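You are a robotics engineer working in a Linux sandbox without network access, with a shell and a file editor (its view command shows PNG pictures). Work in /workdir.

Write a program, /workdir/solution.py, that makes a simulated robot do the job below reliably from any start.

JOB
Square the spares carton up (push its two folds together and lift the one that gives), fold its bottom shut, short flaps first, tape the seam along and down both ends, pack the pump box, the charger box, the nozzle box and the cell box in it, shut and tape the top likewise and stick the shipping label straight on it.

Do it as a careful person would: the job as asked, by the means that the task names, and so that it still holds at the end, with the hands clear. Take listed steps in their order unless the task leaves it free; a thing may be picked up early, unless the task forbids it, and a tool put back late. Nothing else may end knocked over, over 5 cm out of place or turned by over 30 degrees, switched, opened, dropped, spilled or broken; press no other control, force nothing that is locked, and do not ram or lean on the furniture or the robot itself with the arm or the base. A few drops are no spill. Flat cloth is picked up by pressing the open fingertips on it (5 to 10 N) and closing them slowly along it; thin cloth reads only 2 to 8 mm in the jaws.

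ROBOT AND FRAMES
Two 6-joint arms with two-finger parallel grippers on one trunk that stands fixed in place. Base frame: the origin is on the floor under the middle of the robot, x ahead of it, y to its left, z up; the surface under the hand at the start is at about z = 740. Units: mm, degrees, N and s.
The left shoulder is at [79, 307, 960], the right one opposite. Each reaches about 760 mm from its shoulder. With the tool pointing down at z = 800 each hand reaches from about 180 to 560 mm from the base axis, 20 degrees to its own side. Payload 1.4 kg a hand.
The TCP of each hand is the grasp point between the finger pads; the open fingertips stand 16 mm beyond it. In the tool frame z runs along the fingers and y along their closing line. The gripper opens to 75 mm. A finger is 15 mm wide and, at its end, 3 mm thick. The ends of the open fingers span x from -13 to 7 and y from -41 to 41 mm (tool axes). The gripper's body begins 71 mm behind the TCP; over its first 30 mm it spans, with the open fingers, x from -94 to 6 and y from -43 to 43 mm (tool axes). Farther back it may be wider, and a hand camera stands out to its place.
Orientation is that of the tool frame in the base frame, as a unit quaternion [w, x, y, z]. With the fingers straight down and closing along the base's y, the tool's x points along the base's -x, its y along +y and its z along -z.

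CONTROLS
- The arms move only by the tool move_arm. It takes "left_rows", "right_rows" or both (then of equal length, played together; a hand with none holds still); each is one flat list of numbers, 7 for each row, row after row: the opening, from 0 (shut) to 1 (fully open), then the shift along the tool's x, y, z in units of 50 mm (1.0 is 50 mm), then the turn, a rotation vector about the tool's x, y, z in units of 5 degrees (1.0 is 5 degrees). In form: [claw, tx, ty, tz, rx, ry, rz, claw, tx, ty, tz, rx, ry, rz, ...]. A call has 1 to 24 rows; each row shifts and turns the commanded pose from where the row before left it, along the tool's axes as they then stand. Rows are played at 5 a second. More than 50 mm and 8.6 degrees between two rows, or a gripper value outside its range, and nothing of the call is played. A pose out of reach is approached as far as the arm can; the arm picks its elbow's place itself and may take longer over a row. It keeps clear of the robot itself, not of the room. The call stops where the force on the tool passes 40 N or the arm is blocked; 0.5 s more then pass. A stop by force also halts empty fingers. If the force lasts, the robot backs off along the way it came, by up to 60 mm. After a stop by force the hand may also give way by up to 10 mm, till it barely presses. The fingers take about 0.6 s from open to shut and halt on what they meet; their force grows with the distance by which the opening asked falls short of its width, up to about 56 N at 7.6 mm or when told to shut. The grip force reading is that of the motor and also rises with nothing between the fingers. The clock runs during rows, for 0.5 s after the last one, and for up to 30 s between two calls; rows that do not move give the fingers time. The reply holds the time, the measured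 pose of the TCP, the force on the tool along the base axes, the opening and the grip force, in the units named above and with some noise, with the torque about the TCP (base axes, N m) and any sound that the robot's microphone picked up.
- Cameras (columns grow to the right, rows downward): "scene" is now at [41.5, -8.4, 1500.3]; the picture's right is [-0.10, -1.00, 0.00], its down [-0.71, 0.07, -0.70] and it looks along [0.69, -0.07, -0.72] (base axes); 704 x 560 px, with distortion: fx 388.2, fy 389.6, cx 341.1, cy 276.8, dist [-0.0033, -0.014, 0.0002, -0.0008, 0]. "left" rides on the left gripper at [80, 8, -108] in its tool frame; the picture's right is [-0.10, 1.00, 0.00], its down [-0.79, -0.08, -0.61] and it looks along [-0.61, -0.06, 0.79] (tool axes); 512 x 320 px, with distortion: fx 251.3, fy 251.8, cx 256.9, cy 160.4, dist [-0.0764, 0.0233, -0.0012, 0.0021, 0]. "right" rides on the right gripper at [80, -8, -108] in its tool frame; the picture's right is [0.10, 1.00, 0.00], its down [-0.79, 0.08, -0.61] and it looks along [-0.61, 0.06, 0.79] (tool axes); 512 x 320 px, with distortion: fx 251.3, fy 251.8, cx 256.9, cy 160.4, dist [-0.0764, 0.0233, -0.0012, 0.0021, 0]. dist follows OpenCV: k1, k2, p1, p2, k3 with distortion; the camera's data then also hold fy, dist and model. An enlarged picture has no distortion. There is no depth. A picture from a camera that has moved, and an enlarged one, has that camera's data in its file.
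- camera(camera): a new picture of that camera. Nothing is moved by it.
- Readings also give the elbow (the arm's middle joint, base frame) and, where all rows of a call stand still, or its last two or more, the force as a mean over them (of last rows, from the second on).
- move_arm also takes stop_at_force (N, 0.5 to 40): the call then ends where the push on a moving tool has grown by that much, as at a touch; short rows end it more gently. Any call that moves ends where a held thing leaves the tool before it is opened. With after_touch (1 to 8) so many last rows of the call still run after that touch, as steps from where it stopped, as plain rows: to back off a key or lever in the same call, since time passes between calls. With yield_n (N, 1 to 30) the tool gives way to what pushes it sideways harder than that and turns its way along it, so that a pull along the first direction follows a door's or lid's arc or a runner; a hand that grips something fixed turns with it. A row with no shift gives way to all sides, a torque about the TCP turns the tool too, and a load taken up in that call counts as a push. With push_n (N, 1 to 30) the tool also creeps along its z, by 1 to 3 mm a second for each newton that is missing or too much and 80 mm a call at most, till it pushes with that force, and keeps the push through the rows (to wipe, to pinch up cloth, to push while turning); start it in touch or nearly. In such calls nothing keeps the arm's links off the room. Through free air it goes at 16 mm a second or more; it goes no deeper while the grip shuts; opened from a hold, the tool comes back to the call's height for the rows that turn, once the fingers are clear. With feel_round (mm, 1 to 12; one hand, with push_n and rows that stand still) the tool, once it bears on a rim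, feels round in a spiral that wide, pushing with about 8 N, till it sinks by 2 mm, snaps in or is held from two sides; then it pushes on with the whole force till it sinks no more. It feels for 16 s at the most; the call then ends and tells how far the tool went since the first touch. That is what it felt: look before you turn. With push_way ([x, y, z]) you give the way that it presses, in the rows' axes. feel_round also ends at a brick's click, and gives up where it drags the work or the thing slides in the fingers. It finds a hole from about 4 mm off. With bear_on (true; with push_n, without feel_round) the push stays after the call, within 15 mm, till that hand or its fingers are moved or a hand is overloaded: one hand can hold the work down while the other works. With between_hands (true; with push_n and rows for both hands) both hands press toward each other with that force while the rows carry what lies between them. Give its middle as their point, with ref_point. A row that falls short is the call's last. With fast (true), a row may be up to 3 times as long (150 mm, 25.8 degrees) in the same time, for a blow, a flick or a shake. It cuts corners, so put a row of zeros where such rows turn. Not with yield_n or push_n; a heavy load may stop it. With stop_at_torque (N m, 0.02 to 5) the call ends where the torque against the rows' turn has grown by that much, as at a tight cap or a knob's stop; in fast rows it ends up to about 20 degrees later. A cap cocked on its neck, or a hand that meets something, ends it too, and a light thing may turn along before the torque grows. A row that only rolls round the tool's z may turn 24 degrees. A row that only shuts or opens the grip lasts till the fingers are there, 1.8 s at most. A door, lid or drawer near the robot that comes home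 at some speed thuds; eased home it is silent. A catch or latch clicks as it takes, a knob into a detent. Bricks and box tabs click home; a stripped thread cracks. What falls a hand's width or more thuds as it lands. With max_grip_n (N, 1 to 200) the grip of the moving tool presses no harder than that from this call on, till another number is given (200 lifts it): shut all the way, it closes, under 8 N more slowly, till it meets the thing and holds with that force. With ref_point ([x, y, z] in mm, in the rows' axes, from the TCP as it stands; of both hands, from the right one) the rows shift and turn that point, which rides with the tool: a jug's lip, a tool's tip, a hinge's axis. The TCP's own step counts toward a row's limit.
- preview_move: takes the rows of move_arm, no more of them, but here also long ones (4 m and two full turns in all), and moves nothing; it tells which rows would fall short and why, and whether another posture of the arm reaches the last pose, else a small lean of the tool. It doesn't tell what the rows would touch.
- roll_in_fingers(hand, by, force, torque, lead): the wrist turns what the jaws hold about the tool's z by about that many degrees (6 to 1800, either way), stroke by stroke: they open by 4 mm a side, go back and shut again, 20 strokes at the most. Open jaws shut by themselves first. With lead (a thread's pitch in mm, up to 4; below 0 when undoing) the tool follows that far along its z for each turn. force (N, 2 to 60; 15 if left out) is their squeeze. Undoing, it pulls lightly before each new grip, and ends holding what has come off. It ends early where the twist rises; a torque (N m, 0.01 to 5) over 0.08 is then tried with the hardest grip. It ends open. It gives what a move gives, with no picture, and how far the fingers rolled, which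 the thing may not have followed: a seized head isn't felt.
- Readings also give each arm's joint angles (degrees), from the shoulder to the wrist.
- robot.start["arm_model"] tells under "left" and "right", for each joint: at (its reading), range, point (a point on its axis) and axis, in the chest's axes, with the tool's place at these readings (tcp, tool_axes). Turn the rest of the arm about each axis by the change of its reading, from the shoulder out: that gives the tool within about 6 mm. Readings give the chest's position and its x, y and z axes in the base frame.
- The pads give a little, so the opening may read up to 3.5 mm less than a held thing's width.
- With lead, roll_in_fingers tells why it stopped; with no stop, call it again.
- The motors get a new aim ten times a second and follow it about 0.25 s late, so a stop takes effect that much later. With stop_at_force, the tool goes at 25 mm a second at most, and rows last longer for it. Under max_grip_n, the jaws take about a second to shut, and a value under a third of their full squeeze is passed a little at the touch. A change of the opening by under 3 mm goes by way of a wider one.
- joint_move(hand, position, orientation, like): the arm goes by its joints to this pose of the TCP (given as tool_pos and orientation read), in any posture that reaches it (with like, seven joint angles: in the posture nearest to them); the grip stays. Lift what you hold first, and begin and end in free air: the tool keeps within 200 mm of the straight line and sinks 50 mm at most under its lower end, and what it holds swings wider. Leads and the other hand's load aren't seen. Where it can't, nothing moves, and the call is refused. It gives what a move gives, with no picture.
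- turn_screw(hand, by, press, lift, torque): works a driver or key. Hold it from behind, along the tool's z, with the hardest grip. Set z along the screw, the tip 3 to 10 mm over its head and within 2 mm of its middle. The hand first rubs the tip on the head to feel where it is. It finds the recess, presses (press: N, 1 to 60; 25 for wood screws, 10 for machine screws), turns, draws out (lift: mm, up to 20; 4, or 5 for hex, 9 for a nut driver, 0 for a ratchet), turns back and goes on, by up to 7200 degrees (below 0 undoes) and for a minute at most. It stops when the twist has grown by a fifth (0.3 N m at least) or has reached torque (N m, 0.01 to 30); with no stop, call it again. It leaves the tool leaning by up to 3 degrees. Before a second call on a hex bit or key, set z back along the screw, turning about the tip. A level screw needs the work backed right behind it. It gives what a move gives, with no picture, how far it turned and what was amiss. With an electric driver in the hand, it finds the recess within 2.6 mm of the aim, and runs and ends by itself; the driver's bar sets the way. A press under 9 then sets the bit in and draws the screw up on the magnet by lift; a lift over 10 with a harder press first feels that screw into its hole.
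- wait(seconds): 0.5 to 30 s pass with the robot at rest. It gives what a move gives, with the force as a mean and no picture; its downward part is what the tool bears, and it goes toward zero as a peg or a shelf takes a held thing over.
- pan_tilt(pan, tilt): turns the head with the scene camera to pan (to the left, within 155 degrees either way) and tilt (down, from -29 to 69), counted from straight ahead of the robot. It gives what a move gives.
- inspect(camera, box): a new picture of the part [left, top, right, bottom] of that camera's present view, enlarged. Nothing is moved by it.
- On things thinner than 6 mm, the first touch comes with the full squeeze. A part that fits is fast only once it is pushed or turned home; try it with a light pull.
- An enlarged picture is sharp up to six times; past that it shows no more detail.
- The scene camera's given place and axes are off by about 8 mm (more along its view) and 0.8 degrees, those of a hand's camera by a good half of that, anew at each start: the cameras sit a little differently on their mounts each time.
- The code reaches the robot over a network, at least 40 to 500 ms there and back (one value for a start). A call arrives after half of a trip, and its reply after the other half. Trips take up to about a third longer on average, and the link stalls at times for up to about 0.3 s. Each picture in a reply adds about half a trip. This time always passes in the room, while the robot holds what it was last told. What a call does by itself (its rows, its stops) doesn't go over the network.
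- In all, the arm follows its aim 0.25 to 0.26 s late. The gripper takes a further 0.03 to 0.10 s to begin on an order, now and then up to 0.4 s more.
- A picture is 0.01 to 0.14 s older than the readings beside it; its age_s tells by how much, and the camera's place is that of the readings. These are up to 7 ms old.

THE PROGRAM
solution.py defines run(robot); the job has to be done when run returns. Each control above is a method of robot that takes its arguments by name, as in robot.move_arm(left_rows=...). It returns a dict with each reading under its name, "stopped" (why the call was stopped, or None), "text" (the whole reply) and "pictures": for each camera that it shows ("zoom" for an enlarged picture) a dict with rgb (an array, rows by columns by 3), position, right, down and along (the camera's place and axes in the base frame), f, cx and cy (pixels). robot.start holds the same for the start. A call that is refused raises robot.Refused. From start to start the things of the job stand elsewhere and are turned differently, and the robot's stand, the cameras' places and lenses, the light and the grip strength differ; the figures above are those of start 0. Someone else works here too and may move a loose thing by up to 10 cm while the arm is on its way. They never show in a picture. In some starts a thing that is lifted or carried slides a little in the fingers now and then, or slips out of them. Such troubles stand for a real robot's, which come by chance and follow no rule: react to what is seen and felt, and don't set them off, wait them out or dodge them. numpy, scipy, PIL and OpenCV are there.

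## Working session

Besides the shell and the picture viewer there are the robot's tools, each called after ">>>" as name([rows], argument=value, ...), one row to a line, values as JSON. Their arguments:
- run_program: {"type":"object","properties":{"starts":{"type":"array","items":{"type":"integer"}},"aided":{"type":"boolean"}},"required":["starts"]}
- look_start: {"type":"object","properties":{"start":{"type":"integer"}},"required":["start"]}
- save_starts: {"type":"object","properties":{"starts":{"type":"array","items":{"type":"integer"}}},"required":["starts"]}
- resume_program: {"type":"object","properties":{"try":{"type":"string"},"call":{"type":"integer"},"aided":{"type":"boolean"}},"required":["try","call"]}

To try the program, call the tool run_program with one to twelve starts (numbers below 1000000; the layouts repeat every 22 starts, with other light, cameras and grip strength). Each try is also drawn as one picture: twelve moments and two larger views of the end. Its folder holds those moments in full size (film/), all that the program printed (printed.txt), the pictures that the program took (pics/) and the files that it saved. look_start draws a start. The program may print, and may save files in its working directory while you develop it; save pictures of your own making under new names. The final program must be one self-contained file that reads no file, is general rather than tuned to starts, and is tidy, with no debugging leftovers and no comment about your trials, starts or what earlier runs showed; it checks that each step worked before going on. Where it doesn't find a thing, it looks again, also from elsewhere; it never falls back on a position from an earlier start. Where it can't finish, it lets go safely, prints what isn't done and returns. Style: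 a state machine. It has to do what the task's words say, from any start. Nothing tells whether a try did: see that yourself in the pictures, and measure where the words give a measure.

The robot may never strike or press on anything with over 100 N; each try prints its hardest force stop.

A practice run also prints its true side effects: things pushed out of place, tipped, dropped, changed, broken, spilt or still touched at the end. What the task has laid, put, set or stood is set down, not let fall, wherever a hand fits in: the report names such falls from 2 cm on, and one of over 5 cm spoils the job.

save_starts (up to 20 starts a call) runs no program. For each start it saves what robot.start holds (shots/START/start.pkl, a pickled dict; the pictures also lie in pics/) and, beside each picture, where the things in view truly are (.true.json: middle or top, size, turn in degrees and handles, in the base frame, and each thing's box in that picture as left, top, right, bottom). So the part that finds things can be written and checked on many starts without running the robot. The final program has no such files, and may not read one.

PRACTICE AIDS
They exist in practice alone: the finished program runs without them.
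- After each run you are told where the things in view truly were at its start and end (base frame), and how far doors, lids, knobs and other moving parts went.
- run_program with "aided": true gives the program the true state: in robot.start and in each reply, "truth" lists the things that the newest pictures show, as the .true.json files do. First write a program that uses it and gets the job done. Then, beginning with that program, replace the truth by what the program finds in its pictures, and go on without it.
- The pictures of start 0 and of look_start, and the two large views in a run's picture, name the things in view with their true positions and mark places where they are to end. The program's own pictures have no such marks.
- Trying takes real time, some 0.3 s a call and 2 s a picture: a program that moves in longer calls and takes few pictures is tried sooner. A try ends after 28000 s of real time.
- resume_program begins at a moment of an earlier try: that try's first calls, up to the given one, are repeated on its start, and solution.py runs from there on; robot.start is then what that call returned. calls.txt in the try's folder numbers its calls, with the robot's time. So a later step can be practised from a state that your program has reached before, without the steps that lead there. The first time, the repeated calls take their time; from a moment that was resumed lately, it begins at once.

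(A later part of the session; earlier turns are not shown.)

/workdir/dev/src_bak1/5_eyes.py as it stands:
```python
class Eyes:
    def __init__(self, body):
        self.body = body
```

```bash
cd /workdir; sed -n 600,912p src/6_job.py
```

```text
                self.trace("fold", k, *extra.values())
                lags = {arm: (arm.tip(plan.free[k]) - arm.tip()) @ plan.touches[k].into for arm, plan in plans.items()}
                extra = {arm: np.clip(extra[arm] + lag / 5, -3, 6) for arm, lag in lags.items()}
                if max(lags.values()) < 6:
                    break
            if max(lags.values()) > 15:
                break
        return k

    def fold_short(self):
        carton = self.look_at("carton", SHORT_FLAPS)
        if min(carton.flaps[side] for side in SHORT_FLAPS) < 45:
            self.fold_pair(SHORT_FLAPS, 60, 0.22, 110)
            return self.fold_short
        return self.crease_short

    def crease_short(self):
        """Pinches a short flap against its wall, far past shut, so that it springs back to shut."""
        carton = self.look_at("carton", SHORT_FLAPS)
        springy = [(arm, side) for arm, side in zip(self.body.arms, SHORT_FLAPS) if carton.flaps[side] < 82]
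        if not springy:
            return self.fold_long
        arm, side = springy[0]
        middle, out, half = carton.hinge(side)
        choices = []
        for lean, forward, sign in itertools.product((15, 20, 25, 30), range(-60, 61, 10), (1, -1)):
            c, s = cos_sin(lean)
            closing = -out * c + UP * s
            choices.append(tool_axes(turn(closing, forward) @ (-out * s - UP * c), closing * sign))
        first = min(carton.flaps[side], 85)
        stages = [(first, 58, 75), ((first + 107) / 2, 58, 70), (107, 55, 62), (125, 51, 50), (137, 47, 40),
                  (152, 42, 24)]
        best = None
        for aside, sign in itertools.product((0, 25, 45), (1, -1)):
            touches = []
            for angle, up, opening in stages:
                bent = carton.folded(**{side: angle})
                blocks = self.room() + [block for block, name in zip(bent.blocks(), list(SIDES) * 2) if name != side]
                touches.append(Touch(bent.on_flap(side, up, aside)[0], -UP, -UP * 3, blocks, opening, sign, ANYHOW))
            plan = arm.plan(touches, np.array(choices[sign < 0::2]), swivel=0)
            if best is None or plan.cost + aside / 200 < best[0]:
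                best = plan.cost + aside / 200, plan
        plan = best[1]
        self.what = "crease"
        self.engage({arm: plan})
        self.play({arm: plan}, "crease", pace=6.0)
        self.body.wait(6)
        for k in (3, 1):
            arm.opening = plan.touches[k].opening
            self.body.move({arm: plan.free[k]}, pace=8.0)
        self.carton = carton.folded(**{side: 90})
        self.body.move({arm: arm.shifted(arm.told, -arm.pose(plan.free[0])[1][:, 2] * 50)})
        self.park(arm)
        return self.crease_short

    def fold_long(self):
        """Turns the carton to where both hands have room for taping, and folds the long flaps."""
        carton = self.look_at("carton", LONG_FLAPS)
        if self.plan_taping(carton)[0] > 2:
            yaws = np.arange(22, 44, 2.5)
            costs = [min(self.plan_taping(carton.moved(*self.swivel_goal(), yaw))[0], 50) for yaw in yaws]
            best = yaws[1 + np.convolve(costs, (1, 2, 1), "valid").argmin()]
            if abs(best - carton.yaw) > 3:
                self.swivel_carton(best)
                return self.fold_long
        if min(carton.flaps[side] for side in LONG_FLAPS) < 38:
            if self.fold_pair(LONG_FLAPS, 64, 0.52, 84):
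                return self.fold_long
            print("a long flap catches on a short one")
            self.look_at("carton", LONG_FLAPS)
            self.swivel_carton(CARRY_YAW)
            self.carton = self.carton.folded(**dict.fromkeys(SHORT_FLAPS, 66))
            return self.crease_short
        self.done("fold the bottom shut" if carton.stilts else "fold the top shut")
        return self.fetch_gun

    def swivel_goal(self):
        """As near its spot as the carton gets by being pushed lengthwise."""
        centre, along = self.carton.centre[:2], self.carton.along[:2]
        return centre + along * np.clip((self.spot - centre) @ along, -50, 50)

    def swivel_carton(self, yaw):
        """Turns the carton on the table by pushing its end walls near opposite corners."""
        carton, room, touches = self.carton, self.room(), {self.left: [], self.right: []}
        shift, yaw = self.swivel_goal() - carton.centre[:2], yaw + math.copysign(3, yaw - carton.yaw)
        for share in np.linspace(0, 1, 4):
            moved = carton.moved(*(carton.centre[:2] + shift * share), carton.yaw + (yaw - carton.yaw) * share)
            for arm in touches:
                into = -moved.along * arm.side
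                point = moved.centre - into * (HALF_LENGTH + CARD / 2) + UP * 22
                point -= moved.across * arm.side * math.copysign(52, yaw - carton.yaw)
                touches[arm].append(Touch(point, into, into * 0.3, room + moved.blocks()))
        plans = self.pair("swivel", touches[self.left], touches[self.right])
        self.engage(plans)
        self.play(plans, "swivel")
        self.carton = moved
        self.let_go({arm: moved.along * arm.side for arm in plans})
        self.park()

    # ---- taking things up and putting them down

    def grip_cost(self, arm, name, thing, grip):
        """How tight it is to take or lay a thing there (or at each of many places) with that grip."""
        q = arm.joints(*grip.tool_pose(thing.centre, thing.axes))
        both = np.array([q, arm.shifted(q, UP * 50)])
        return arm.cost(both, both, self.room(name) + self.carton.blocks(), opening=grip.width + 26).max(0)

    def take(self, arm, name, grip):
        thing = self.lying[name]
        q = arm.joints(*grip.tool_pose(thing.centre, thing.axes))
        arm.opening = arm.width = grip.width + 26
        self.approach(arm, arm.shifted(q, UP * 50))
        self.body.trim(arm, q)
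        self.close_on(arm, Held(name, grip, thing))
        del self.lying[name]
        if name == "gun":
            self.gun_home = self.gun_home or thing
        self.rest[arm] = arm.shifted(q, UP * 25)
        self.body.move({arm: arm.bearing(self.rest[arm])}, pace=8.0)

    def close_on(self, arm, held):
        opening = arm.opening
        self.body.grip(arm, 0.0, 200 if held.name == "gun" else 35)
        self.trace("grip", held.name, arm.width)
        if not -4.5 < arm.width - held.grip.width < 3:
            self.body.grip(arm, opening)
            raise Trouble(f"the {held.name} is not between the fingers")
        self.held[arm], arm.load = held, held.grip.load

    def forget(self, arm):
        self.rest[arm], arm.load = PARKED, NO_LOAD
        return self.held.pop(arm)

    def release(self, arm, play):
        self.body.grip(arm, self.forget(arm).grip.width + play)

    def lay(self, arm, place, check=True):
        """Sets what a hand holds down on the table."""
        name, grip, _ = self.held[arm]
        q = arm.joints(*grip.tool_pose(place.centre, place.axes))
        (self.approach if check else self.travel)(arm, arm.shifted(q, UP * 25))
        self.trace("load", name)
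        self.body.move({arm: [arm.bearing(q), arm.shifted(q, -UP * 3)]}, pace=5.0)
        self.release(arm, 26)
        self.lying[name] = place
        self.body.move({arm: arm.shifted(q, UP * 50)})

    # ---- packing

    def pack(self):
        """Puts the next box into the carton; the left hand brings it nearer first if need be."""
        name = next((name for name in BOX_SIZES if name not in self.packed), None)
        if name is None:
            self.done("pack the boxes")
            return self.fold_short
        self.look_at("carton")
        if self.right not in self.held:
            box, grips = self.look_at(name), self.packing_grips(name)
            grip = min(grips, key=lambda grip: self.grip_cost(self.right, name, box, grip))
            if self.grip_cost(self.right, name, box, grip) > 2:
                self.bring_nearer(name, grips)
                return self.pack
            self.take(self.right, name, grip)
        way = self.way_in(self.held[self.right].grip, self.lane(name))
        self.approach(self.right, way[0])
        self.set_in(name, way, self.go_in(way))
        return {"pump": self.centre_pump, "charger": self.make_room}.get(name, self.pack)

    def bring_nearer(self, name, grips):
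        """Lays a box where the right hand can take it, or else takes away the one that lies there."""
        if self.ferry(name, lambda places: np.min([self.grip_cost(self.right, name, places, grip) for grip in grips], 0)):
            return
        others = [other for other in self.lying if other not in (name, "gun") and self.may_move(other)]
        if not others:
            raise Trouble(f"no way to bring the {name} box nearer")
        nearest = min(others, key=lambda other: np.linalg.norm(self.lying[other].centre - self.right.base))
        raise InTheWay(nearest, vec(*self.right.base[:2], TABLE_Z, 520)[None])

    def packing_grips(self, name):
        return [box_grip(BOX_SIZES[name] / 2, 0, side, 14 if name in ("nozzle", "cell") else 20) for side in (1, -1)]

    def lane(self, name):
        across, height = LANES[name]
        x, y, _ = self.carton.centre + self.carton.across * across
        return box_block(name, x, y, self.carton.yaw + 90, TABLE_Z + 2 * CARD + height)

    def way_in(self, grip, place):
        """The roomiest way down between the flaps to a box's place, which may be reached either way round."""
        arm, carton, options = self.right, self.carton, []
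        blocks = self.room() + carton.blocks()
        outward = np.cross(place.centre - arm.base, UP)
        highest = carton.top[2] + FLAP + 45 - place.centre[2]
        heights = np.append(np.linspace(highest, 48, 6), (28, 10, 0))
        inward = -carton.across * ((place.centre - carton.centre) @ carton.across)
        centres = place.centre + heights[:, None] * UP + np.interp(heights, (48, 80), (0, 0.7))[:, None] * inward
        for end_for_end, lean in itertools.product((0, 180), (0, 12, 24)):
            axes = turn(outward, np.interp(heights, (highest / 2, highest), (0, lean))) @ place.axes
            way = arm.joints(*grip.tool_pose(centres, axes @ yawed(end_for_end)))
            cost = arm.cost(way[:-1], way[:-1], blocks, opening=grip.width).max()
            options.append((cost + lean / 100 + abs(way[-1, 5]) / 100, way))
        cost, way = min(options, key=lambda option: option[0])
        self.note("in", {arm: Plan(way, way, (), cost)})
        if cost > ROOMY:
            raise Trouble("no way into the carton")
        return way

    def go_in(self, way):
        """Goes down to where the hand is still clear of the packed boxes; tells how it has to be aimed off there."""
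        self.body.move({self.right: self.right.bearing(way[:-4])}, pace=12.0, settle=0)
        return self.body.trim(self.right, way[-4])

    def go_down(self, way, offset):
        """Goes the rest of the way in, and makes sure that nothing held the hand up."""
        arm = self.right
        self.body.move({arm: arm.bearing(arm.shifted(way[-3:-1], offset))}, pace=6.0)
        miss = arm.pose(way[-2])[0] - arm.pose()[0]
        if miss[2] > -6:
            self.body.move({arm: arm.shifted(arm.told, miss.clip(-4, 4) * (1, 1, 0))}, pace=6.0, settle=1)
            self.body.move({arm: arm.shifted(arm.told, UP * (min(miss[2], 3) - 12))}, pace=5.0)
        if arm.pose()[0][2] > arm.pose(way[-1])[0][2] + 7:
            self.come_out(way)
            raise Trouble("something is in the way inside the carton")

    def come_out(self, way):
        arm = self.right
        self.body.move({arm: arm.shifted(arm.told, UP * 28)}, pace=7.0, settle=0)
        self.body.move({arm: arm.bearing(way[-4::-1])}, pace=12.0, settle=0)

    def set_in(self, name, way, offset):
        self.go_down(way, offset)
        self.trace("set", name)
        self.release(self.right, 10 if name == "nozzle" else 16)
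        self.packed[name] = self.lane(name)
        self.come_out(way)
        self.park(self.right)

    def centre_pump(self):
        """The pump box, the longest, must lie midway, out of the sweep of both short flaps."""
        arm, carton = self.right, self.look_at("carton")
        grip = self.packing_grips("pump")[0]
        pump, goal = self.eyes.packed_box("pump", self.packed["pump"], carton), self.lane("pump")
        if pump is None:
            raise Trouble("the pump box is not to be seen in the carton")
        self.packed["pump"] = pump
        across, along, _ = (pump.centre - goal.centre) @ carton.axes
        twist = wrap(heading(pump.axes[:, 0]) - heading(goal.axes[:, 0]), 180)
        self.trace("pump", across, along, twist)
        patience = 0.5 * self.visits["centre_pump"]
        if abs(along) < 2 + patience and abs(twist) < 4 + patience and abs(across) < 7 + patience:
            return self.make_room
        way = self.way_in(grip, pump._replace(centre=pump.centre - carton.along * along / 2))
        arm.opening = arm.width = grip.width + 24
        self.travel(arm, way[0])
        offset = self.go_in(way)
        self.go_down(way, offset)
        self.close_on(arm, Held("pump", grip, pump))
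        place, axes = arm.pose()
        shift = (goal.centre - pump.centre) * (1, 1, 0)
        way[-4:] = arm.joints(place + shift + vec(48, 28, 10, 0)[:, None] * UP, yawed(-twist) @ axes)
        self.body.move({arm: arm.bearing(arm.shifted(arm.read, offset + UP * 20))}, pace=6.0, settle=0)
        self.set_in("pump", way, self.body.trim(arm, way[-3]))
        return self.centre_pump

    def make_room(self):
        """The fingers go down beside the box packed last and open, which pushes it to the nearer wall."""
        arm, carton = self.right, self.look_at("carton")
        name = list(self.packed)[-1]
        lane, width = LANES[name][0], BOX_SIZES[name][1]
        outward = carton.across * np.sign(lane)
        beside = self.lane(name)._replace(centre=self.lane(name).centre - outward * (width / 2 + 13))
        way = self.way_in(self.packing_grips(name)[0], beside)
        arm.opening = arm.width = 0.0
        self.travel(arm, way[0])
        self.go_down(way, self.go_in(way))
        start, stroke = arm.told, HALF_WIDTH - 45 - width - (beside.centre - carton.centre) @ outward
        for share in np.linspace(0, 1, 9)[1:]:
            arm.opening = 66 * share
            self.body.move({arm: arm.shifted(start, outward * stroke * share)}, settle=1)
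        arm.opening = 40.0
        self.body.move({arm: arm.told})
        self.trace("set", name)
        self.come_out(way)
        self.park(arm)
        return self.pack

    def make_way(self, name, balls):
        """Lays a thing where it is clear of some balls and of the carton."""
        self.visits["moving the " + name] += 1
        if name == "gun":
            self.move_gun(self.gun_rest(balls))
            return

        standing = Carton(*(self.work_spot(name) if self.spot is None else self.spot), CARRY_YAW, True)

        def crowding(places):
            gaps = np.minimum(gaps_to_balls(box_balls(places), balls), gaps_to_blocks(box_balls(places), self.carton.blocks()))
            left_of_it = places.centre[:, 1] - standing.centre[1] - HALF_LENGTH
            return 2 * np.exp(-gaps.min(-1).clip(-40) / 40) + np.exp((70 - left_of_it).clip(max=80) / 30)

        self.ferry(name, crowding)

    def free_room(self, name, places):
        """How far a box would lie from other things and from the table's edges, at each of some places."""
        balls, (near, far) = box_balls(places), self.table
        inside = np.minimum(balls[..., :2] - near, far + (40, 0) - balls[..., :2]).min(-1) - balls[..., 3]
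        return np.minimum(gaps_to_blocks(balls, self.room(name)[1:] + self.carton.blocks()), inside).min(-1)

    def ferry(self, name, wish):
        """The left hand lays a box elsewhere on the table; wish tells the cost of places. False if there is none."""
        arm, (near, far) = self.left, self.table
        if arm in self.held:
            box, taking = self.held[arm].origin, [(0.0, self.held[arm].grip)]
        else:
```

```bash
cd /workdir; cat src/5_eyes.py
```

```text
# ---------------------------------------------------------------------------------------------- seeing

HEAD = (-12.0, 50.0)  # pan and tilt
CAMERA_DOUBT = vec(5, 5, 8, 0.6, 0.6, 0.6)  # how far its place and its axes may be off
WOOD = vec(0.15, -0.32)  # colours are the logarithms of red and of blue over green
COLOURS = {"pump": (-0.5, 0.47), "charger": (0.4, -1.15), "nozzle": (-0.7, -0.5), "cell": (0.25, 0.65),
           "gun": (0.95, -0.2), "tape": (0.42, -0.95)}
CIRCLE = yawed(np.arange(0, 360, 15)) @ AHEAD
WHOLE_TABLE = np.array(list(itertools.product((170, 900), (-800, 400), (TABLE_Z, TABLE_Z + 80))))
FINGER_CONE = np.array([(x, side * y, z) for z, y, xs in ((12.2, 2.8, (-5.7, 5)), (-18, 7.7, (-34, 5.5)))
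                        for x in xs for side in (1, -1)])


class Unseen(Trouble):
    """A thing was looked for and not found."""


def soft(value, middle, width):
    """From -1 well under middle to 1 well over it."""
    return np.clip((value - middle) / width, -1, 1)


def mounted(camera, mount):
    """A camera's place and axes, shifted and turned in its own frame."""
    return camera[0] + camera[1] @ mount[:3], camera[1] @ rotation_of(mount[3:])


def climb(score, start, steps, rounds=2):
    """The numbers near start that score best, and their score."""
    best, steps = np.array(start, float), np.array(steps, float)
    for _ in range(rounds):
        simplex = np.vstack([0 * steps, np.eye(len(steps))]) - 1 / (len(steps) + 1)
        found = minimize(lambda x: -score(*(best + x * steps)), simplex[0], method="Nelder-Mead",
                         options={"initial_simplex": simplex, "xatol": 0.03, "fatol": np.inf, "maxfev": 300})
        best, steps = best + found.x * steps, -steps / 2
    return best, -found.fun


def best_of(score, starts, steps, keep=3):
    """Climbs from the few most promising of many starts."""
    starts = sorted(starts, key=lambda start: -score(*start))[:keep]
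    return max((climb(score, start, steps) for start in starts), key=lambda found: found[1])


class View:
    """An enlarged picture of the head camera, as maps that are 1 for a kind of surface and -1 for others."""

    def __init__(self, picture, mount, tone):
        self.given = np.array(picture["position"]), np.array([picture[way] for way in ("right", "down", "along")]).T
        self.place, self.axes = mounted(self.given, mount)
        self.focal, self.centre = picture["f"], vec(picture["cx"], picture["cy"])
        red, green, blue = np.log(cv2.GaussianBlur(picture["rgb"].astype(np.float32), (0, 0), 1.2) + 2).transpose(2, 0, 1)
        self.tone = tone or self.table_tone(red - green, blue - green, green)
        self.red, self.blue, self.light = red - green - self.tone[0], blue - green - self.tone[1], green - self.tone[2]
        self.warmth = self.red + 0.45 * self.blue  # card is warmer than the table, in light and in shade
        self.clear = np.ones(green.shape, np.float32)  # 0 where an arm may be in the way

    @staticmethod
    def table_tone(red, blue, light):
        """The picture's cast and brightness, from the table, which is the cooler of its two browns."""
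        brown = (red > 0.02) & (red < 0.35) & (blue > -0.5) & (blue < -0.2)
        warmth = (red + 0.45 * blue)[brown]
        wood = np.abs(warmth - np.percentile(warmth, 35)) < 0.025
        red, blue, light = (float(np.median(part[brown][wood])) for part in (red, blue, light))
        return red - float(WOOD[0]), blue - float(WOOD[1]), light

    def pixels(self, points, mount=None):
        place, axes = (self.place, self.axes) if mount is None else mounted(self.given, mount)
        local = (points - place) @ axes
        return local[..., :2] / local[..., 2:] * self.focal + self.centre

    def on_plane(self, pixels, height):
        rays = np.insert((pixels - self.centre) / self.focal, 2, 1, -1) @ self.axes.T
        return self.place + rays * (height - self.place[2]) / rays[..., 2:]

    def scale(self, points):
        """Pixels to the mm."""
        return self.focal / ((points - self.place) @ self.axes[:, 2])

    def hide(self, balls):
        balls = balls[self.scale(balls[:, :3]) > 0]
        for pixel, radius in zip(self.pixels(balls[:, :3]), self.scale(balls[:, :3]) * (balls[:, 3] * 1.2 + 14)):
            cv2.circle(self.clear, np.clip(pixel, -9999, 9999).astype(int).tolist(), int(min(radius, 2000)), 0, -1)

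    def coloured(self, name):
        colour = vec(*COLOURS[name])
        x, y = (colour / (colour @ colour)).tolist()
        share = self.red * x + self.blue * y
        return np.minimum(soft(share, 0.62, 0.12), soft(0.33 * share, np.abs(self.red * y - self.blue * x), 0.08))

    def brown(self):
        return np.minimum(soft(-self.blue, 0.18, 0.05), soft(self.red, 0.04, 0.05))

    def grey(self):
        return soft(0.2, np.hypot(self.red, self.blue), 0.07)

    def white(self):
        return np.minimum(self.grey(), soft(self.light, -0.25, 0.2))

    def dark(self):
        return np.minimum(soft(0.25, np.hypot(self.red, self.blue), 0.07), soft(-self.light, 0.3, 0.2))

    def card(self):
        """Card or tape; the gun's roll, the boxes and black shade count neither way."""
        card = np.minimum(self.brown(), soft(self.warmth, 0.035, 0.02))
        return card * (np.hypot(self.red, self.blue) < 0.6) * (self.light > -2.2)

    def filled(self, weights):
        """A map with the gaps that print leaves in it filled in."""
        size = int(6 * self.scale(self.on_plane(vec(*self.light.shape[::-1]) / 2, TABLE_Z))) | 1
        return cv2.morphologyEx(weights, cv2.MORPH_CLOSE, np.ones((size, size)))

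    def bare(self):
        return np.minimum(np.minimum(self.brown(), soft(0.035, self.warmth, 0.02)), soft(self.blue, -0.5, 0.05))

    def outline(self, solids):
        """The pixels that some convex solids, each given by its corners, cover."""
        mask = np.zeros(self.light.shape, np.uint8)
        for corners in solids:
            hull = cv2.convexHull((self.pixels(corners).clip(-9999, 9999) * 16).astype(np.int32))
            cv2.fillConvexPoly(mask, hull, 1, shift=4)
        return mask

    def cover(self, weights, solids):
        mask = self.outline(solids)
        return cv2.mean(weights, mask)[0] * cv2.countNonZero(mask)

    def share(self, weights, solids):
        """The mean of a map over what is seen of some solids."""
        return self.cover(weights * self.clear, solids) / max(self.cover(self.clear, solids), 30)

    def blobs(self, weights, height, count=4):
        """Where the largest patches of a map lie, if they are at that height over the table's room."""
        mask = cv2.morphologyEx((weights > 0).astype(np.uint8), cv2.MORPH_OPEN, np.ones((3, 3)))
        _, _, stats, middles = cv2.connectedComponentsWithStats(mask)
        places = self.on_plane(middles[1 + np.argsort(-stats[1:, 4])], height)[:, :2]
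        return places[((places > WHOLE_TABLE[0, :2]) & (places < WHOLE_TABLE[-1, :2])).all(1)][:count]

    def edge_score(self, blur):
        """A function that tells how well the visible edges of some sheets lie on edges of the picture.

        An edge is a step in warmth or light, or the line of fluting where card is cut.
        """
        fluting = np.abs(self.light - cv2.GaussianBlur(self.light, (0, 0), 3)) * (self.light > -1.8)
        maps = np.dstack([np.clip(self.warmth, -0.02, 0.09) / 0.04, self.light / 0.2, self.clear, fluting / 0.04])
        maps = cv2.GaussianBlur(maps, (0, 0), blur)
        along = np.linspace(0.06, 0.94, 12)[:, None]

        def score(sheets):
            sheets = np.array(sheets)
            points = (sheets[:, :, None] * (1 - along) + np.roll(sheets, -1, 1)[:, :, None] * along).reshape(-1, 12, 3)
            first, second = sheets[:, 1] - sheets[:, 0], sheets[:, 3] - sheets[:, 0]
            normals = np.cross(first, second)
            into_sheet = np.linalg.inv(np.stack([first, second, normals], -1))
            start = np.einsum("sij,snj->sni", into_sheet, points.reshape(1, -1, 3) - sheets[:, :1])
            ray = np.einsum("sij,nj->sni", into_sheet, unit(self.place - points.reshape(-1, 3)))
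            far = -start[..., 2:] / ray[..., 2:]
            inside = np.abs(start[..., :2] + ray[..., :2] * far - 0.5).max(-1) < 0.495
            seen = ~(inside & (far[..., 0] > 5)).any(0).reshape(-1, 12)
            pixels = self.pixels(points)
            run = pixels[:, -1] - pixels[:, 0]
            aside = (unit(run + 1e-6)[:, ::-1] * (1, -1) * blur * 1.5)[:, None]
            one, on, other = (cv2.remap(maps, (pixels + way * aside).astype(np.float32), None, cv2.INTER_LINEAR)
                              for way in (1, 0, -1))
            step = np.sqrt(((one - other)[..., :2] ** 2).sum(-1) + on[..., 3] ** 2)
            worth = (step / (step + 1) - 0.3) * seen * (on[..., 2] > 0.98)
            facing = np.abs((unit(normals) * unit(self.place - sheets.mean(1))).sum(1))
            return worth.mean(1) @ (np.linalg.norm(run, axis=1) * np.repeat(np.minimum(1, facing / 0.15), 4))
        return score

    # ---- finding things; each gives what it found and how sure it is, from -1 to 1

    def find_fingertip(self, place, axes):
        """The pixel of the shut fingers' tip."""
        tip, size = place + axes @ FINGERTIP, int(20 * self.scale(place))
        u, v = self.pixels(tip).astype(int)
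        cone = self.outline([place + FINGER_CONE @ axes.T])[v - size:v + size + 1, u - size:u + size + 1]
        disc = cv2.circle(np.zeros(cone.shape, np.float32), (size, size), size, 1, -1)
        pattern = np.where(cone, disc / (disc * cone).sum(), -disc / (disc * (1 - cone)).sum()) / 2
        finger = np.minimum(self.grey(), soft(-self.light, 0.2, 0.15))
        _, sure, _, corner = cv2.minMaxLoc(cv2.matchTemplate(finger, pattern, cv2.TM_CCORR))
        return self.pixels(tip) + corner - vec(u, v) + size, sure

    def find_box(self, name, floor=TABLE_Z):
        """A box is its own colour and whatever else near that is not brown: its white stripe and its print."""
        colour = (self.coloured(name) * self.clear > 0).astype(np.uint8)
        others = np.max([self.coloured(other) for other in COLOURS if other not in (name, "tape")], 0)
        weights = np.minimum(soft(np.hypot(self.red - 0.19, 0.8 * (self.blue + 0.35)), 0.17, 0.05), -others)
        weights = (np.minimum(self.filled(weights), 0.7) + np.float32(0.3) * colour) * self.clear

        def score(x, y, yaw):
            return self.cover(weights, [box_corners(box_block(name, x, y, yaw, floor))])

        starts = [(*(place + yawed(yaw)[:2, 1] * aside), yaw) for place in self.blobs(colour, floor + 25)
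                  for yaw in range(0, 180, 20) for aside in (-10, 0, 10)]
        if not starts:
            return None, -1
        box = box_block(name, *best_of(score, starts, (8, 8, 12))[0], floor)
        return box, min(self.share(weights, [box_corners(box)]), 3 * self.share(colour, [box_corners(box)]))

    def find_gun(self):
        red = self.coloured("gun") * self.clear

        def score(*pose):
            gun = Gun(*pose)
            return self.cover(red, gun_red_parts(gun.centre, gun.axes))

        starts = [(*(place - yawed(yaw)[:2] @ ROLL), yaw) for place in self.blobs(red, TABLE_Z + 58)
                  for yaw in range(0, 360, 8)]
        if not starts:
            return None, -1
        gun = Gun(*best_of(score, starts, (8, 8, 5))[0])
        return gun, self.share(red, gun_red_parts(gun.centre, gun.axes))

    def find_label(self):
        """The label as it lies on its dark feeder."""
        paper, dark = self.filled(self.white()) * self.clear, self.dark() * self.clear
        on_label = paper - dark

        def score(*pose):
            label = label_block(*pose)
            return self.cover(on_label, [box_corners(label)]) + self.cover(dark, [box_corners(feeder_block(label))]) / 2

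        starts = [(x + ahead, y + aside, yaw) for x, y in self.blobs(dark, LABEL_Z - 20, 6)
                  for ahead in (-45, -15) for aside in (-20, 0, 20) for yaw in range(-40, 41, 20)]
        if not starts:
            return None, -1
        label = label_block(*best_of(score, starts, (10, 10, 10))[0])
        return label, self.share(paper, [box_corners(label)])

    def find_leaflet(self):
        """The middle of the leaflet's foot, where white paper meets the table, and its yaw."""
        paper, brown = self.filled(self.white()) * self.clear, self.brown() * self.clear

        def strip(x, y, yaw, reach):
            foot, half = vec(x, y, TABLE_Z), yawed(yaw) @ LEFT * 210
            return [sheet(foot - half, foot + half, yawed(yaw) @ reach)]

        def score(*pose):
            return self.cover(paper, strip(*pose, vec(14, 0, 38))) + self.cover(brown, strip(*pose, -AHEAD * 20))

        pose, _ = best_of(score, itertools.product(range(450, 850, 15), range(-450, 0, 50), (0,)), (10, 25, 3))
        return tuple(pose), self.share(paper, strip(*pose, vec(14, 0, 38)))

    def find_sheets(self, build, starts, steps, scans=()):
        """Fits a thing of card, which build makes from some numbers, first by its outline and then by its edges.

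        scans lists (index, values): those numbers are tried through their whole range as well.
        """
        card = self.card() * self.clear
        scale = self.scale(build(*starts[0]).sheets()[0][0])
        coarse, fine = self.edge_score(3.5 * scale), self.edge_score(1.6 * scale)

        def score(edges, *numbers):
            sheets = build(*numbers).sheets()
            return self.cover(card, sheets) / (scale * 14) + (edges(sheets) if edges else 0)

        def scanned(edges, numbers):
            for index, values in scans:
                tries = [np.concatenate([numbers[:index], [value], numbers[index + 1:]]) for value in values]
                numbers = max(tries, key=lambda numbers: score(edges, *numbers))
            return numbers

        rest = starts[0][3:]
        pose = best_of(lambda *pose: score(None, *pose, *rest), [start[:3] for start in starts], (15, 15, 6), 1)[0]
        numbers = scanned(coarse, np.concatenate([pose, rest]))
        numbers = climb(lambda *numbers: score(coarse, *numbers), numbers, steps, 1)[0]
        numbers = climb(lambda *numbers: score(fine, *numbers), scanned(fine, numbers), np.array(steps) / 2)[0]
        thing = build(*numbers)
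        return thing, self.share(card, thing.sheets())

    def find_tube(self, guess, wide):
        guess = guess or Tube(*WHOLE_TABLE.mean(0)[:2], 0, 0)
        return self.find_sheets(lambda x, y, yaw, angle: Tube(x, y, yaw, max(angle, 0), guess.shut),
                                [(*pose, guess.angle) for pose in poses_near(*guess.foot[:2], guess.yaw, wide)],
                                (6, 6, 2, 5), [(3, range(0, 130, 4))])

    def find_carton(self, guess, wide, loose):
        """The flaps named in loose are measured, from any angle once folded; the others are taken as guessed."""
        def build(x, y, yaw, skew, *flaps):
            flaps = {side: min(angle, guess.flaps[side] + 10) for side, angle in zip(loose, flaps)}
            return Carton(x, y, yaw, guess.stilts, guess.flaps | flaps, np.clip(skew, -12, 12))

        packed = (np.max([self.coloured(name) for name in BOX_SIZES] + [self.white()], 0) > 0).astype(np.uint8)
        packed *= self.outline([guess.top + CIRCLE * 70 * (1, 1, 0)])
        self.clear *= 1 - cv2.dilate(cv2.erode(packed, np.ones((3, 3))), np.ones((21, 21)))
        rest = guess.skew, *(guess.flaps[side] for side in loose)
        return self.find_sheets(build, [(*pose, *rest) for pose in poses_near(*guess.centre[:2], guess.yaw, wide)],
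                                (5, 5, 2, 2) + (6,) * len(loose),
                                [(k, range(-9, 100, 3)) for k, side in enumerate(loose, 4) if guess.flaps[side] > 25])

    def find_stuck_label(self, carton):
        paper = self.filled(self.white()) * self.clear * self.outline([carton.top + CIRCLE * 160])
        paper = np.where(self.outline(carton.sheets()), paper, np.minimum(paper, 0))

        def score(*pose):
            return self.cover(paper, [box_corners(label_block(*pose, carton.top[2]))])

        starts = [(*place, carton.yaw + yaw) for place in self.blobs(paper, carton.top[2]) for yaw in range(0, 180, 15)]
        if not starts:
            return None, -1
        label = label_block(*best_of(score, starts, (8, 8, 6))[0], carton.top[2])
        return label, self.share(paper, [box_corners(label)])


def poses_near(x, y, yaw, wide):
    steps = range(-240, 241, 60) if wide else (-40, 0, 40)
    return [(x + dx, y + dy, yaw + turned) for dx in steps for dy in steps for turned in (-20, 0, 20)]


def solids_of(thing):
    return [box_corners(block) for block in blocks_of(thing)]


class Eyes:
    """The head camera: aims enlarged pictures, finds things in them, and calibrates itself and the arms."""

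    def __init__(self, body):
        self.body = body
        self.mount = np.zeros(6)  # how far the camera is shifted and turned from where it is said to be
        self.tone = self.head = self.wide = None
        self.sightings = []

    def turn_head(self, head):
        if head != self.head:
            self.head = head
            self.body.take(self.body.robot.pan_tilt(pan=head[0], tilt=head[1]))
            self.body.wait(0.5)
            self.wide = View(self.body.robot.camera(camera="scene")["pictures"]["scene"], self.mount, (0, 0, 0))

    def view(self, points, margin=50.0, head=HEAD):
        """A new picture that shows some points with a margin round them."""
        self.turn_head(head)
        pixels, whole = self.wide.pixels(points, self.mount), vec(*self.wide.light.shape[::-1])
        size = np.ptp(pixels, axis=0) + 2 * margin * self.wide.scale(points).max()
        size = whole * np.clip((size / whole).max(), 1 / 6, 1)
        corner = np.clip((pixels.min(0) + pixels.max(0) - size) / 2, 0, whole - size)
        reply = self.body.robot.inspect(camera="scene", box=np.append(corner, corner + size).astype(int).tolist())
        view = View(reply["pictures"]["zoom"], self.mount, self.tone)
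        self.tone = view.tone
        for arm in self.body.arms:
            view.hide(arm.balls()[0])
        return view

    def find(self, what, guess, finder, least):
        """Looks closely where a thing should be; failing that over the whole table, also with the head turned.

        finder takes a view, a guess and whether to search widely; least is how sure it has to be.
        """
        heads = [HEAD, (HEAD[0] + 25, HEAD[1] + 8), (HEAD[0] - 25, HEAD[1] + 8)]
        for head in ([None] if guess else []) + heads:
            thing = finder(self.view(WHOLE_TABLE, 0, head), guess, True)[0] if head else guess
            for _ in range(2):
                if thing is None:
                    break
                points = np.vstack(solids_of(thing))
                view = self.view(points, head=head or HEAD)
                thing, sure = finder(view, thing, False)
                if sure > least and np.linalg.norm(np.vstack(solids_of(thing)).mean(0) - points.mean(0)) < 40:
                    return thing
        raise Unseen(f"the {what} is not to be seen")

    def missing(self, things):
        """The names of those things in whose place bare table has come to light."""
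        shapes = {name: gun_red_parts(thing.centre, thing.axes) if isinstance(thing, Gun) else
                  thing.sheets()[4:] if isinstance(thing, Carton) else solids_of(thing) for name, thing in things.items()}
        view = self.view(np.vstack(sum(shapes.values(), [])), 20)
        bare = cv2.erode((view.bare() > 0.3) * view.clear, np.ones((5, 5)))
        return [name for name, solids in shapes.items()
                if view.cover(bare, solids) > min(0.2 * view.outline(solids).sum(), 2500 * view.scale(solids[0][0]) ** 2)]

    def taped(self, carton):
        view = self.view(np.vstack(carton.sheets()))
        return min(view.share(view.coloured("tape"), [patch]) for patch in carton.seam_patches()) > 0.3

    def still_there(self, label):
        view = self.view(box_corners(label))
        return view.share(view.filled(view.white()), [box_corners(label)]) > 0.5

    def tube(self, guess):
        return self.find("carton", guess, View.find_tube, 0.72)

    def carton(self, guess, loose=()):
        return self.find("carton", guess, lambda view, near, wide: view.find_carton(near, wide, loose), 0.7)

    def gun(self, guess):
        return self.find("tape gun", guess, lambda view, *_: view.find_gun(), 0.6)

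    def label(self, guess):
        return self.find("label", guess, lambda view, *_: view.find_label(), 0.8)

    def stuck_label(self, carton):
        return self.find("label", carton, lambda view, *_: view.find_stuck_label(carton), 0.7)

    def box(self, name, guess, but=()):
        """A box on the table; but lists things that are not to be mistaken for it."""
        def finder(view, *_):
            view.clear *= 1 - view.outline([solid for thing in but for solid in solids_of(thing)])
            return view.find_box(name)

        return self.find(f"{name} box", guess, finder, 0.5)

    def packed_box(self, name, guess, carton):
        """A box in the open carton, as far as the near side lets it be seen; None if there is none."""
        view = self.view(box_corners(guess), 70)
        near = [carton.flap_sheet("near"), carton.wall_sheet("near")]
        view.clear *= view.outline([np.vstack(carton.sheets())]) * (1 - cv2.dilate(view.outline(near), np.ones((15, 15))))
        box, sure = view.find_box(name, guess.centre[2] - guess.half[2])
        return box if sure > 0.4 else None

    def table(self):
        """The leaflet's foot, and the corners of the part of the table that is in view."""
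        for _ in range(3):
            view = self.view(WHOLE_TABLE, 0)
            leaflet, sure = view.find_leaflet()
            if sure > 0.35:
                brown = cv2.morphologyEx((view.brown() > 0).astype(np.uint8), cv2.MORPH_OPEN, np.ones((9, 9)))
                x, y, _ = view.on_plane(np.argwhere(brown)[:, ::-1], TABLE_Z).T
                near = (x < leaflet[0]) & (np.abs(y - leaflet[1]) < 520)
                return leaflet, np.percentile([x[near], y[near]], (0.5, 99.5), axis=1)
        raise Unseen("the leaflet is not to be seen")

    def sight(self, arm, on_table=False):
        """Notes where the camera sees an arm's shut fingertips."""
        self.body.wait(0.5)
        view = self.view(arm.tip()[None], 60)
        pixel, sure = view.find_fingertip(*arm.pose())
        if sure > 0.8:
            self.sightings.append((arm, arm.read, view.given, (pixel - view.centre) / view.focal, on_table))
        return sure > 0.8

    def calibrate(self):
        """Fits the camera's mount, the arms' bases and their joints' zeros to the sightings; tells how many agree."""
        spread = np.concatenate([CAMERA_DOUBT, ARM_DOUBT, ARM_DOUBT])

        def adopt(numbers):
            self.mount = numbers[:6]
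            for arm, errors in zip(self.body.arms, numbers[6:].reshape(2, -1)):
                arm.correct(errors)

        def misfit(shares):
            adopt(shares * spread)
            misses = []
            for arm, q, given, ray, on_table in self.sightings:
                place, axes = arm.pose(q)
                tip, (camera, camera_axes) = place + axes @ FINGERTIP, mounted(given, self.mount)
                local = (tip - camera) @ camera_axes
                misses += [*(local[:2] - ray * local[2]), on_table * (tip[2] - np.abs(axes[2]) @ TIP_HALF - TABLE_Z)]
            return np.concatenate([misses, 1.3 * shares])

        while True:
            fit = least_squares(misfit, np.zeros(len(spread)), loss="soft_l1", f_scale=2.0)
            misses = np.linalg.norm(misfit(fit.x)[:-len(spread)].reshape(-1, 3), axis=1)
            if misses.max() < 5:
                return len(misses)
            del self.sightings[misses.argmax()]
```

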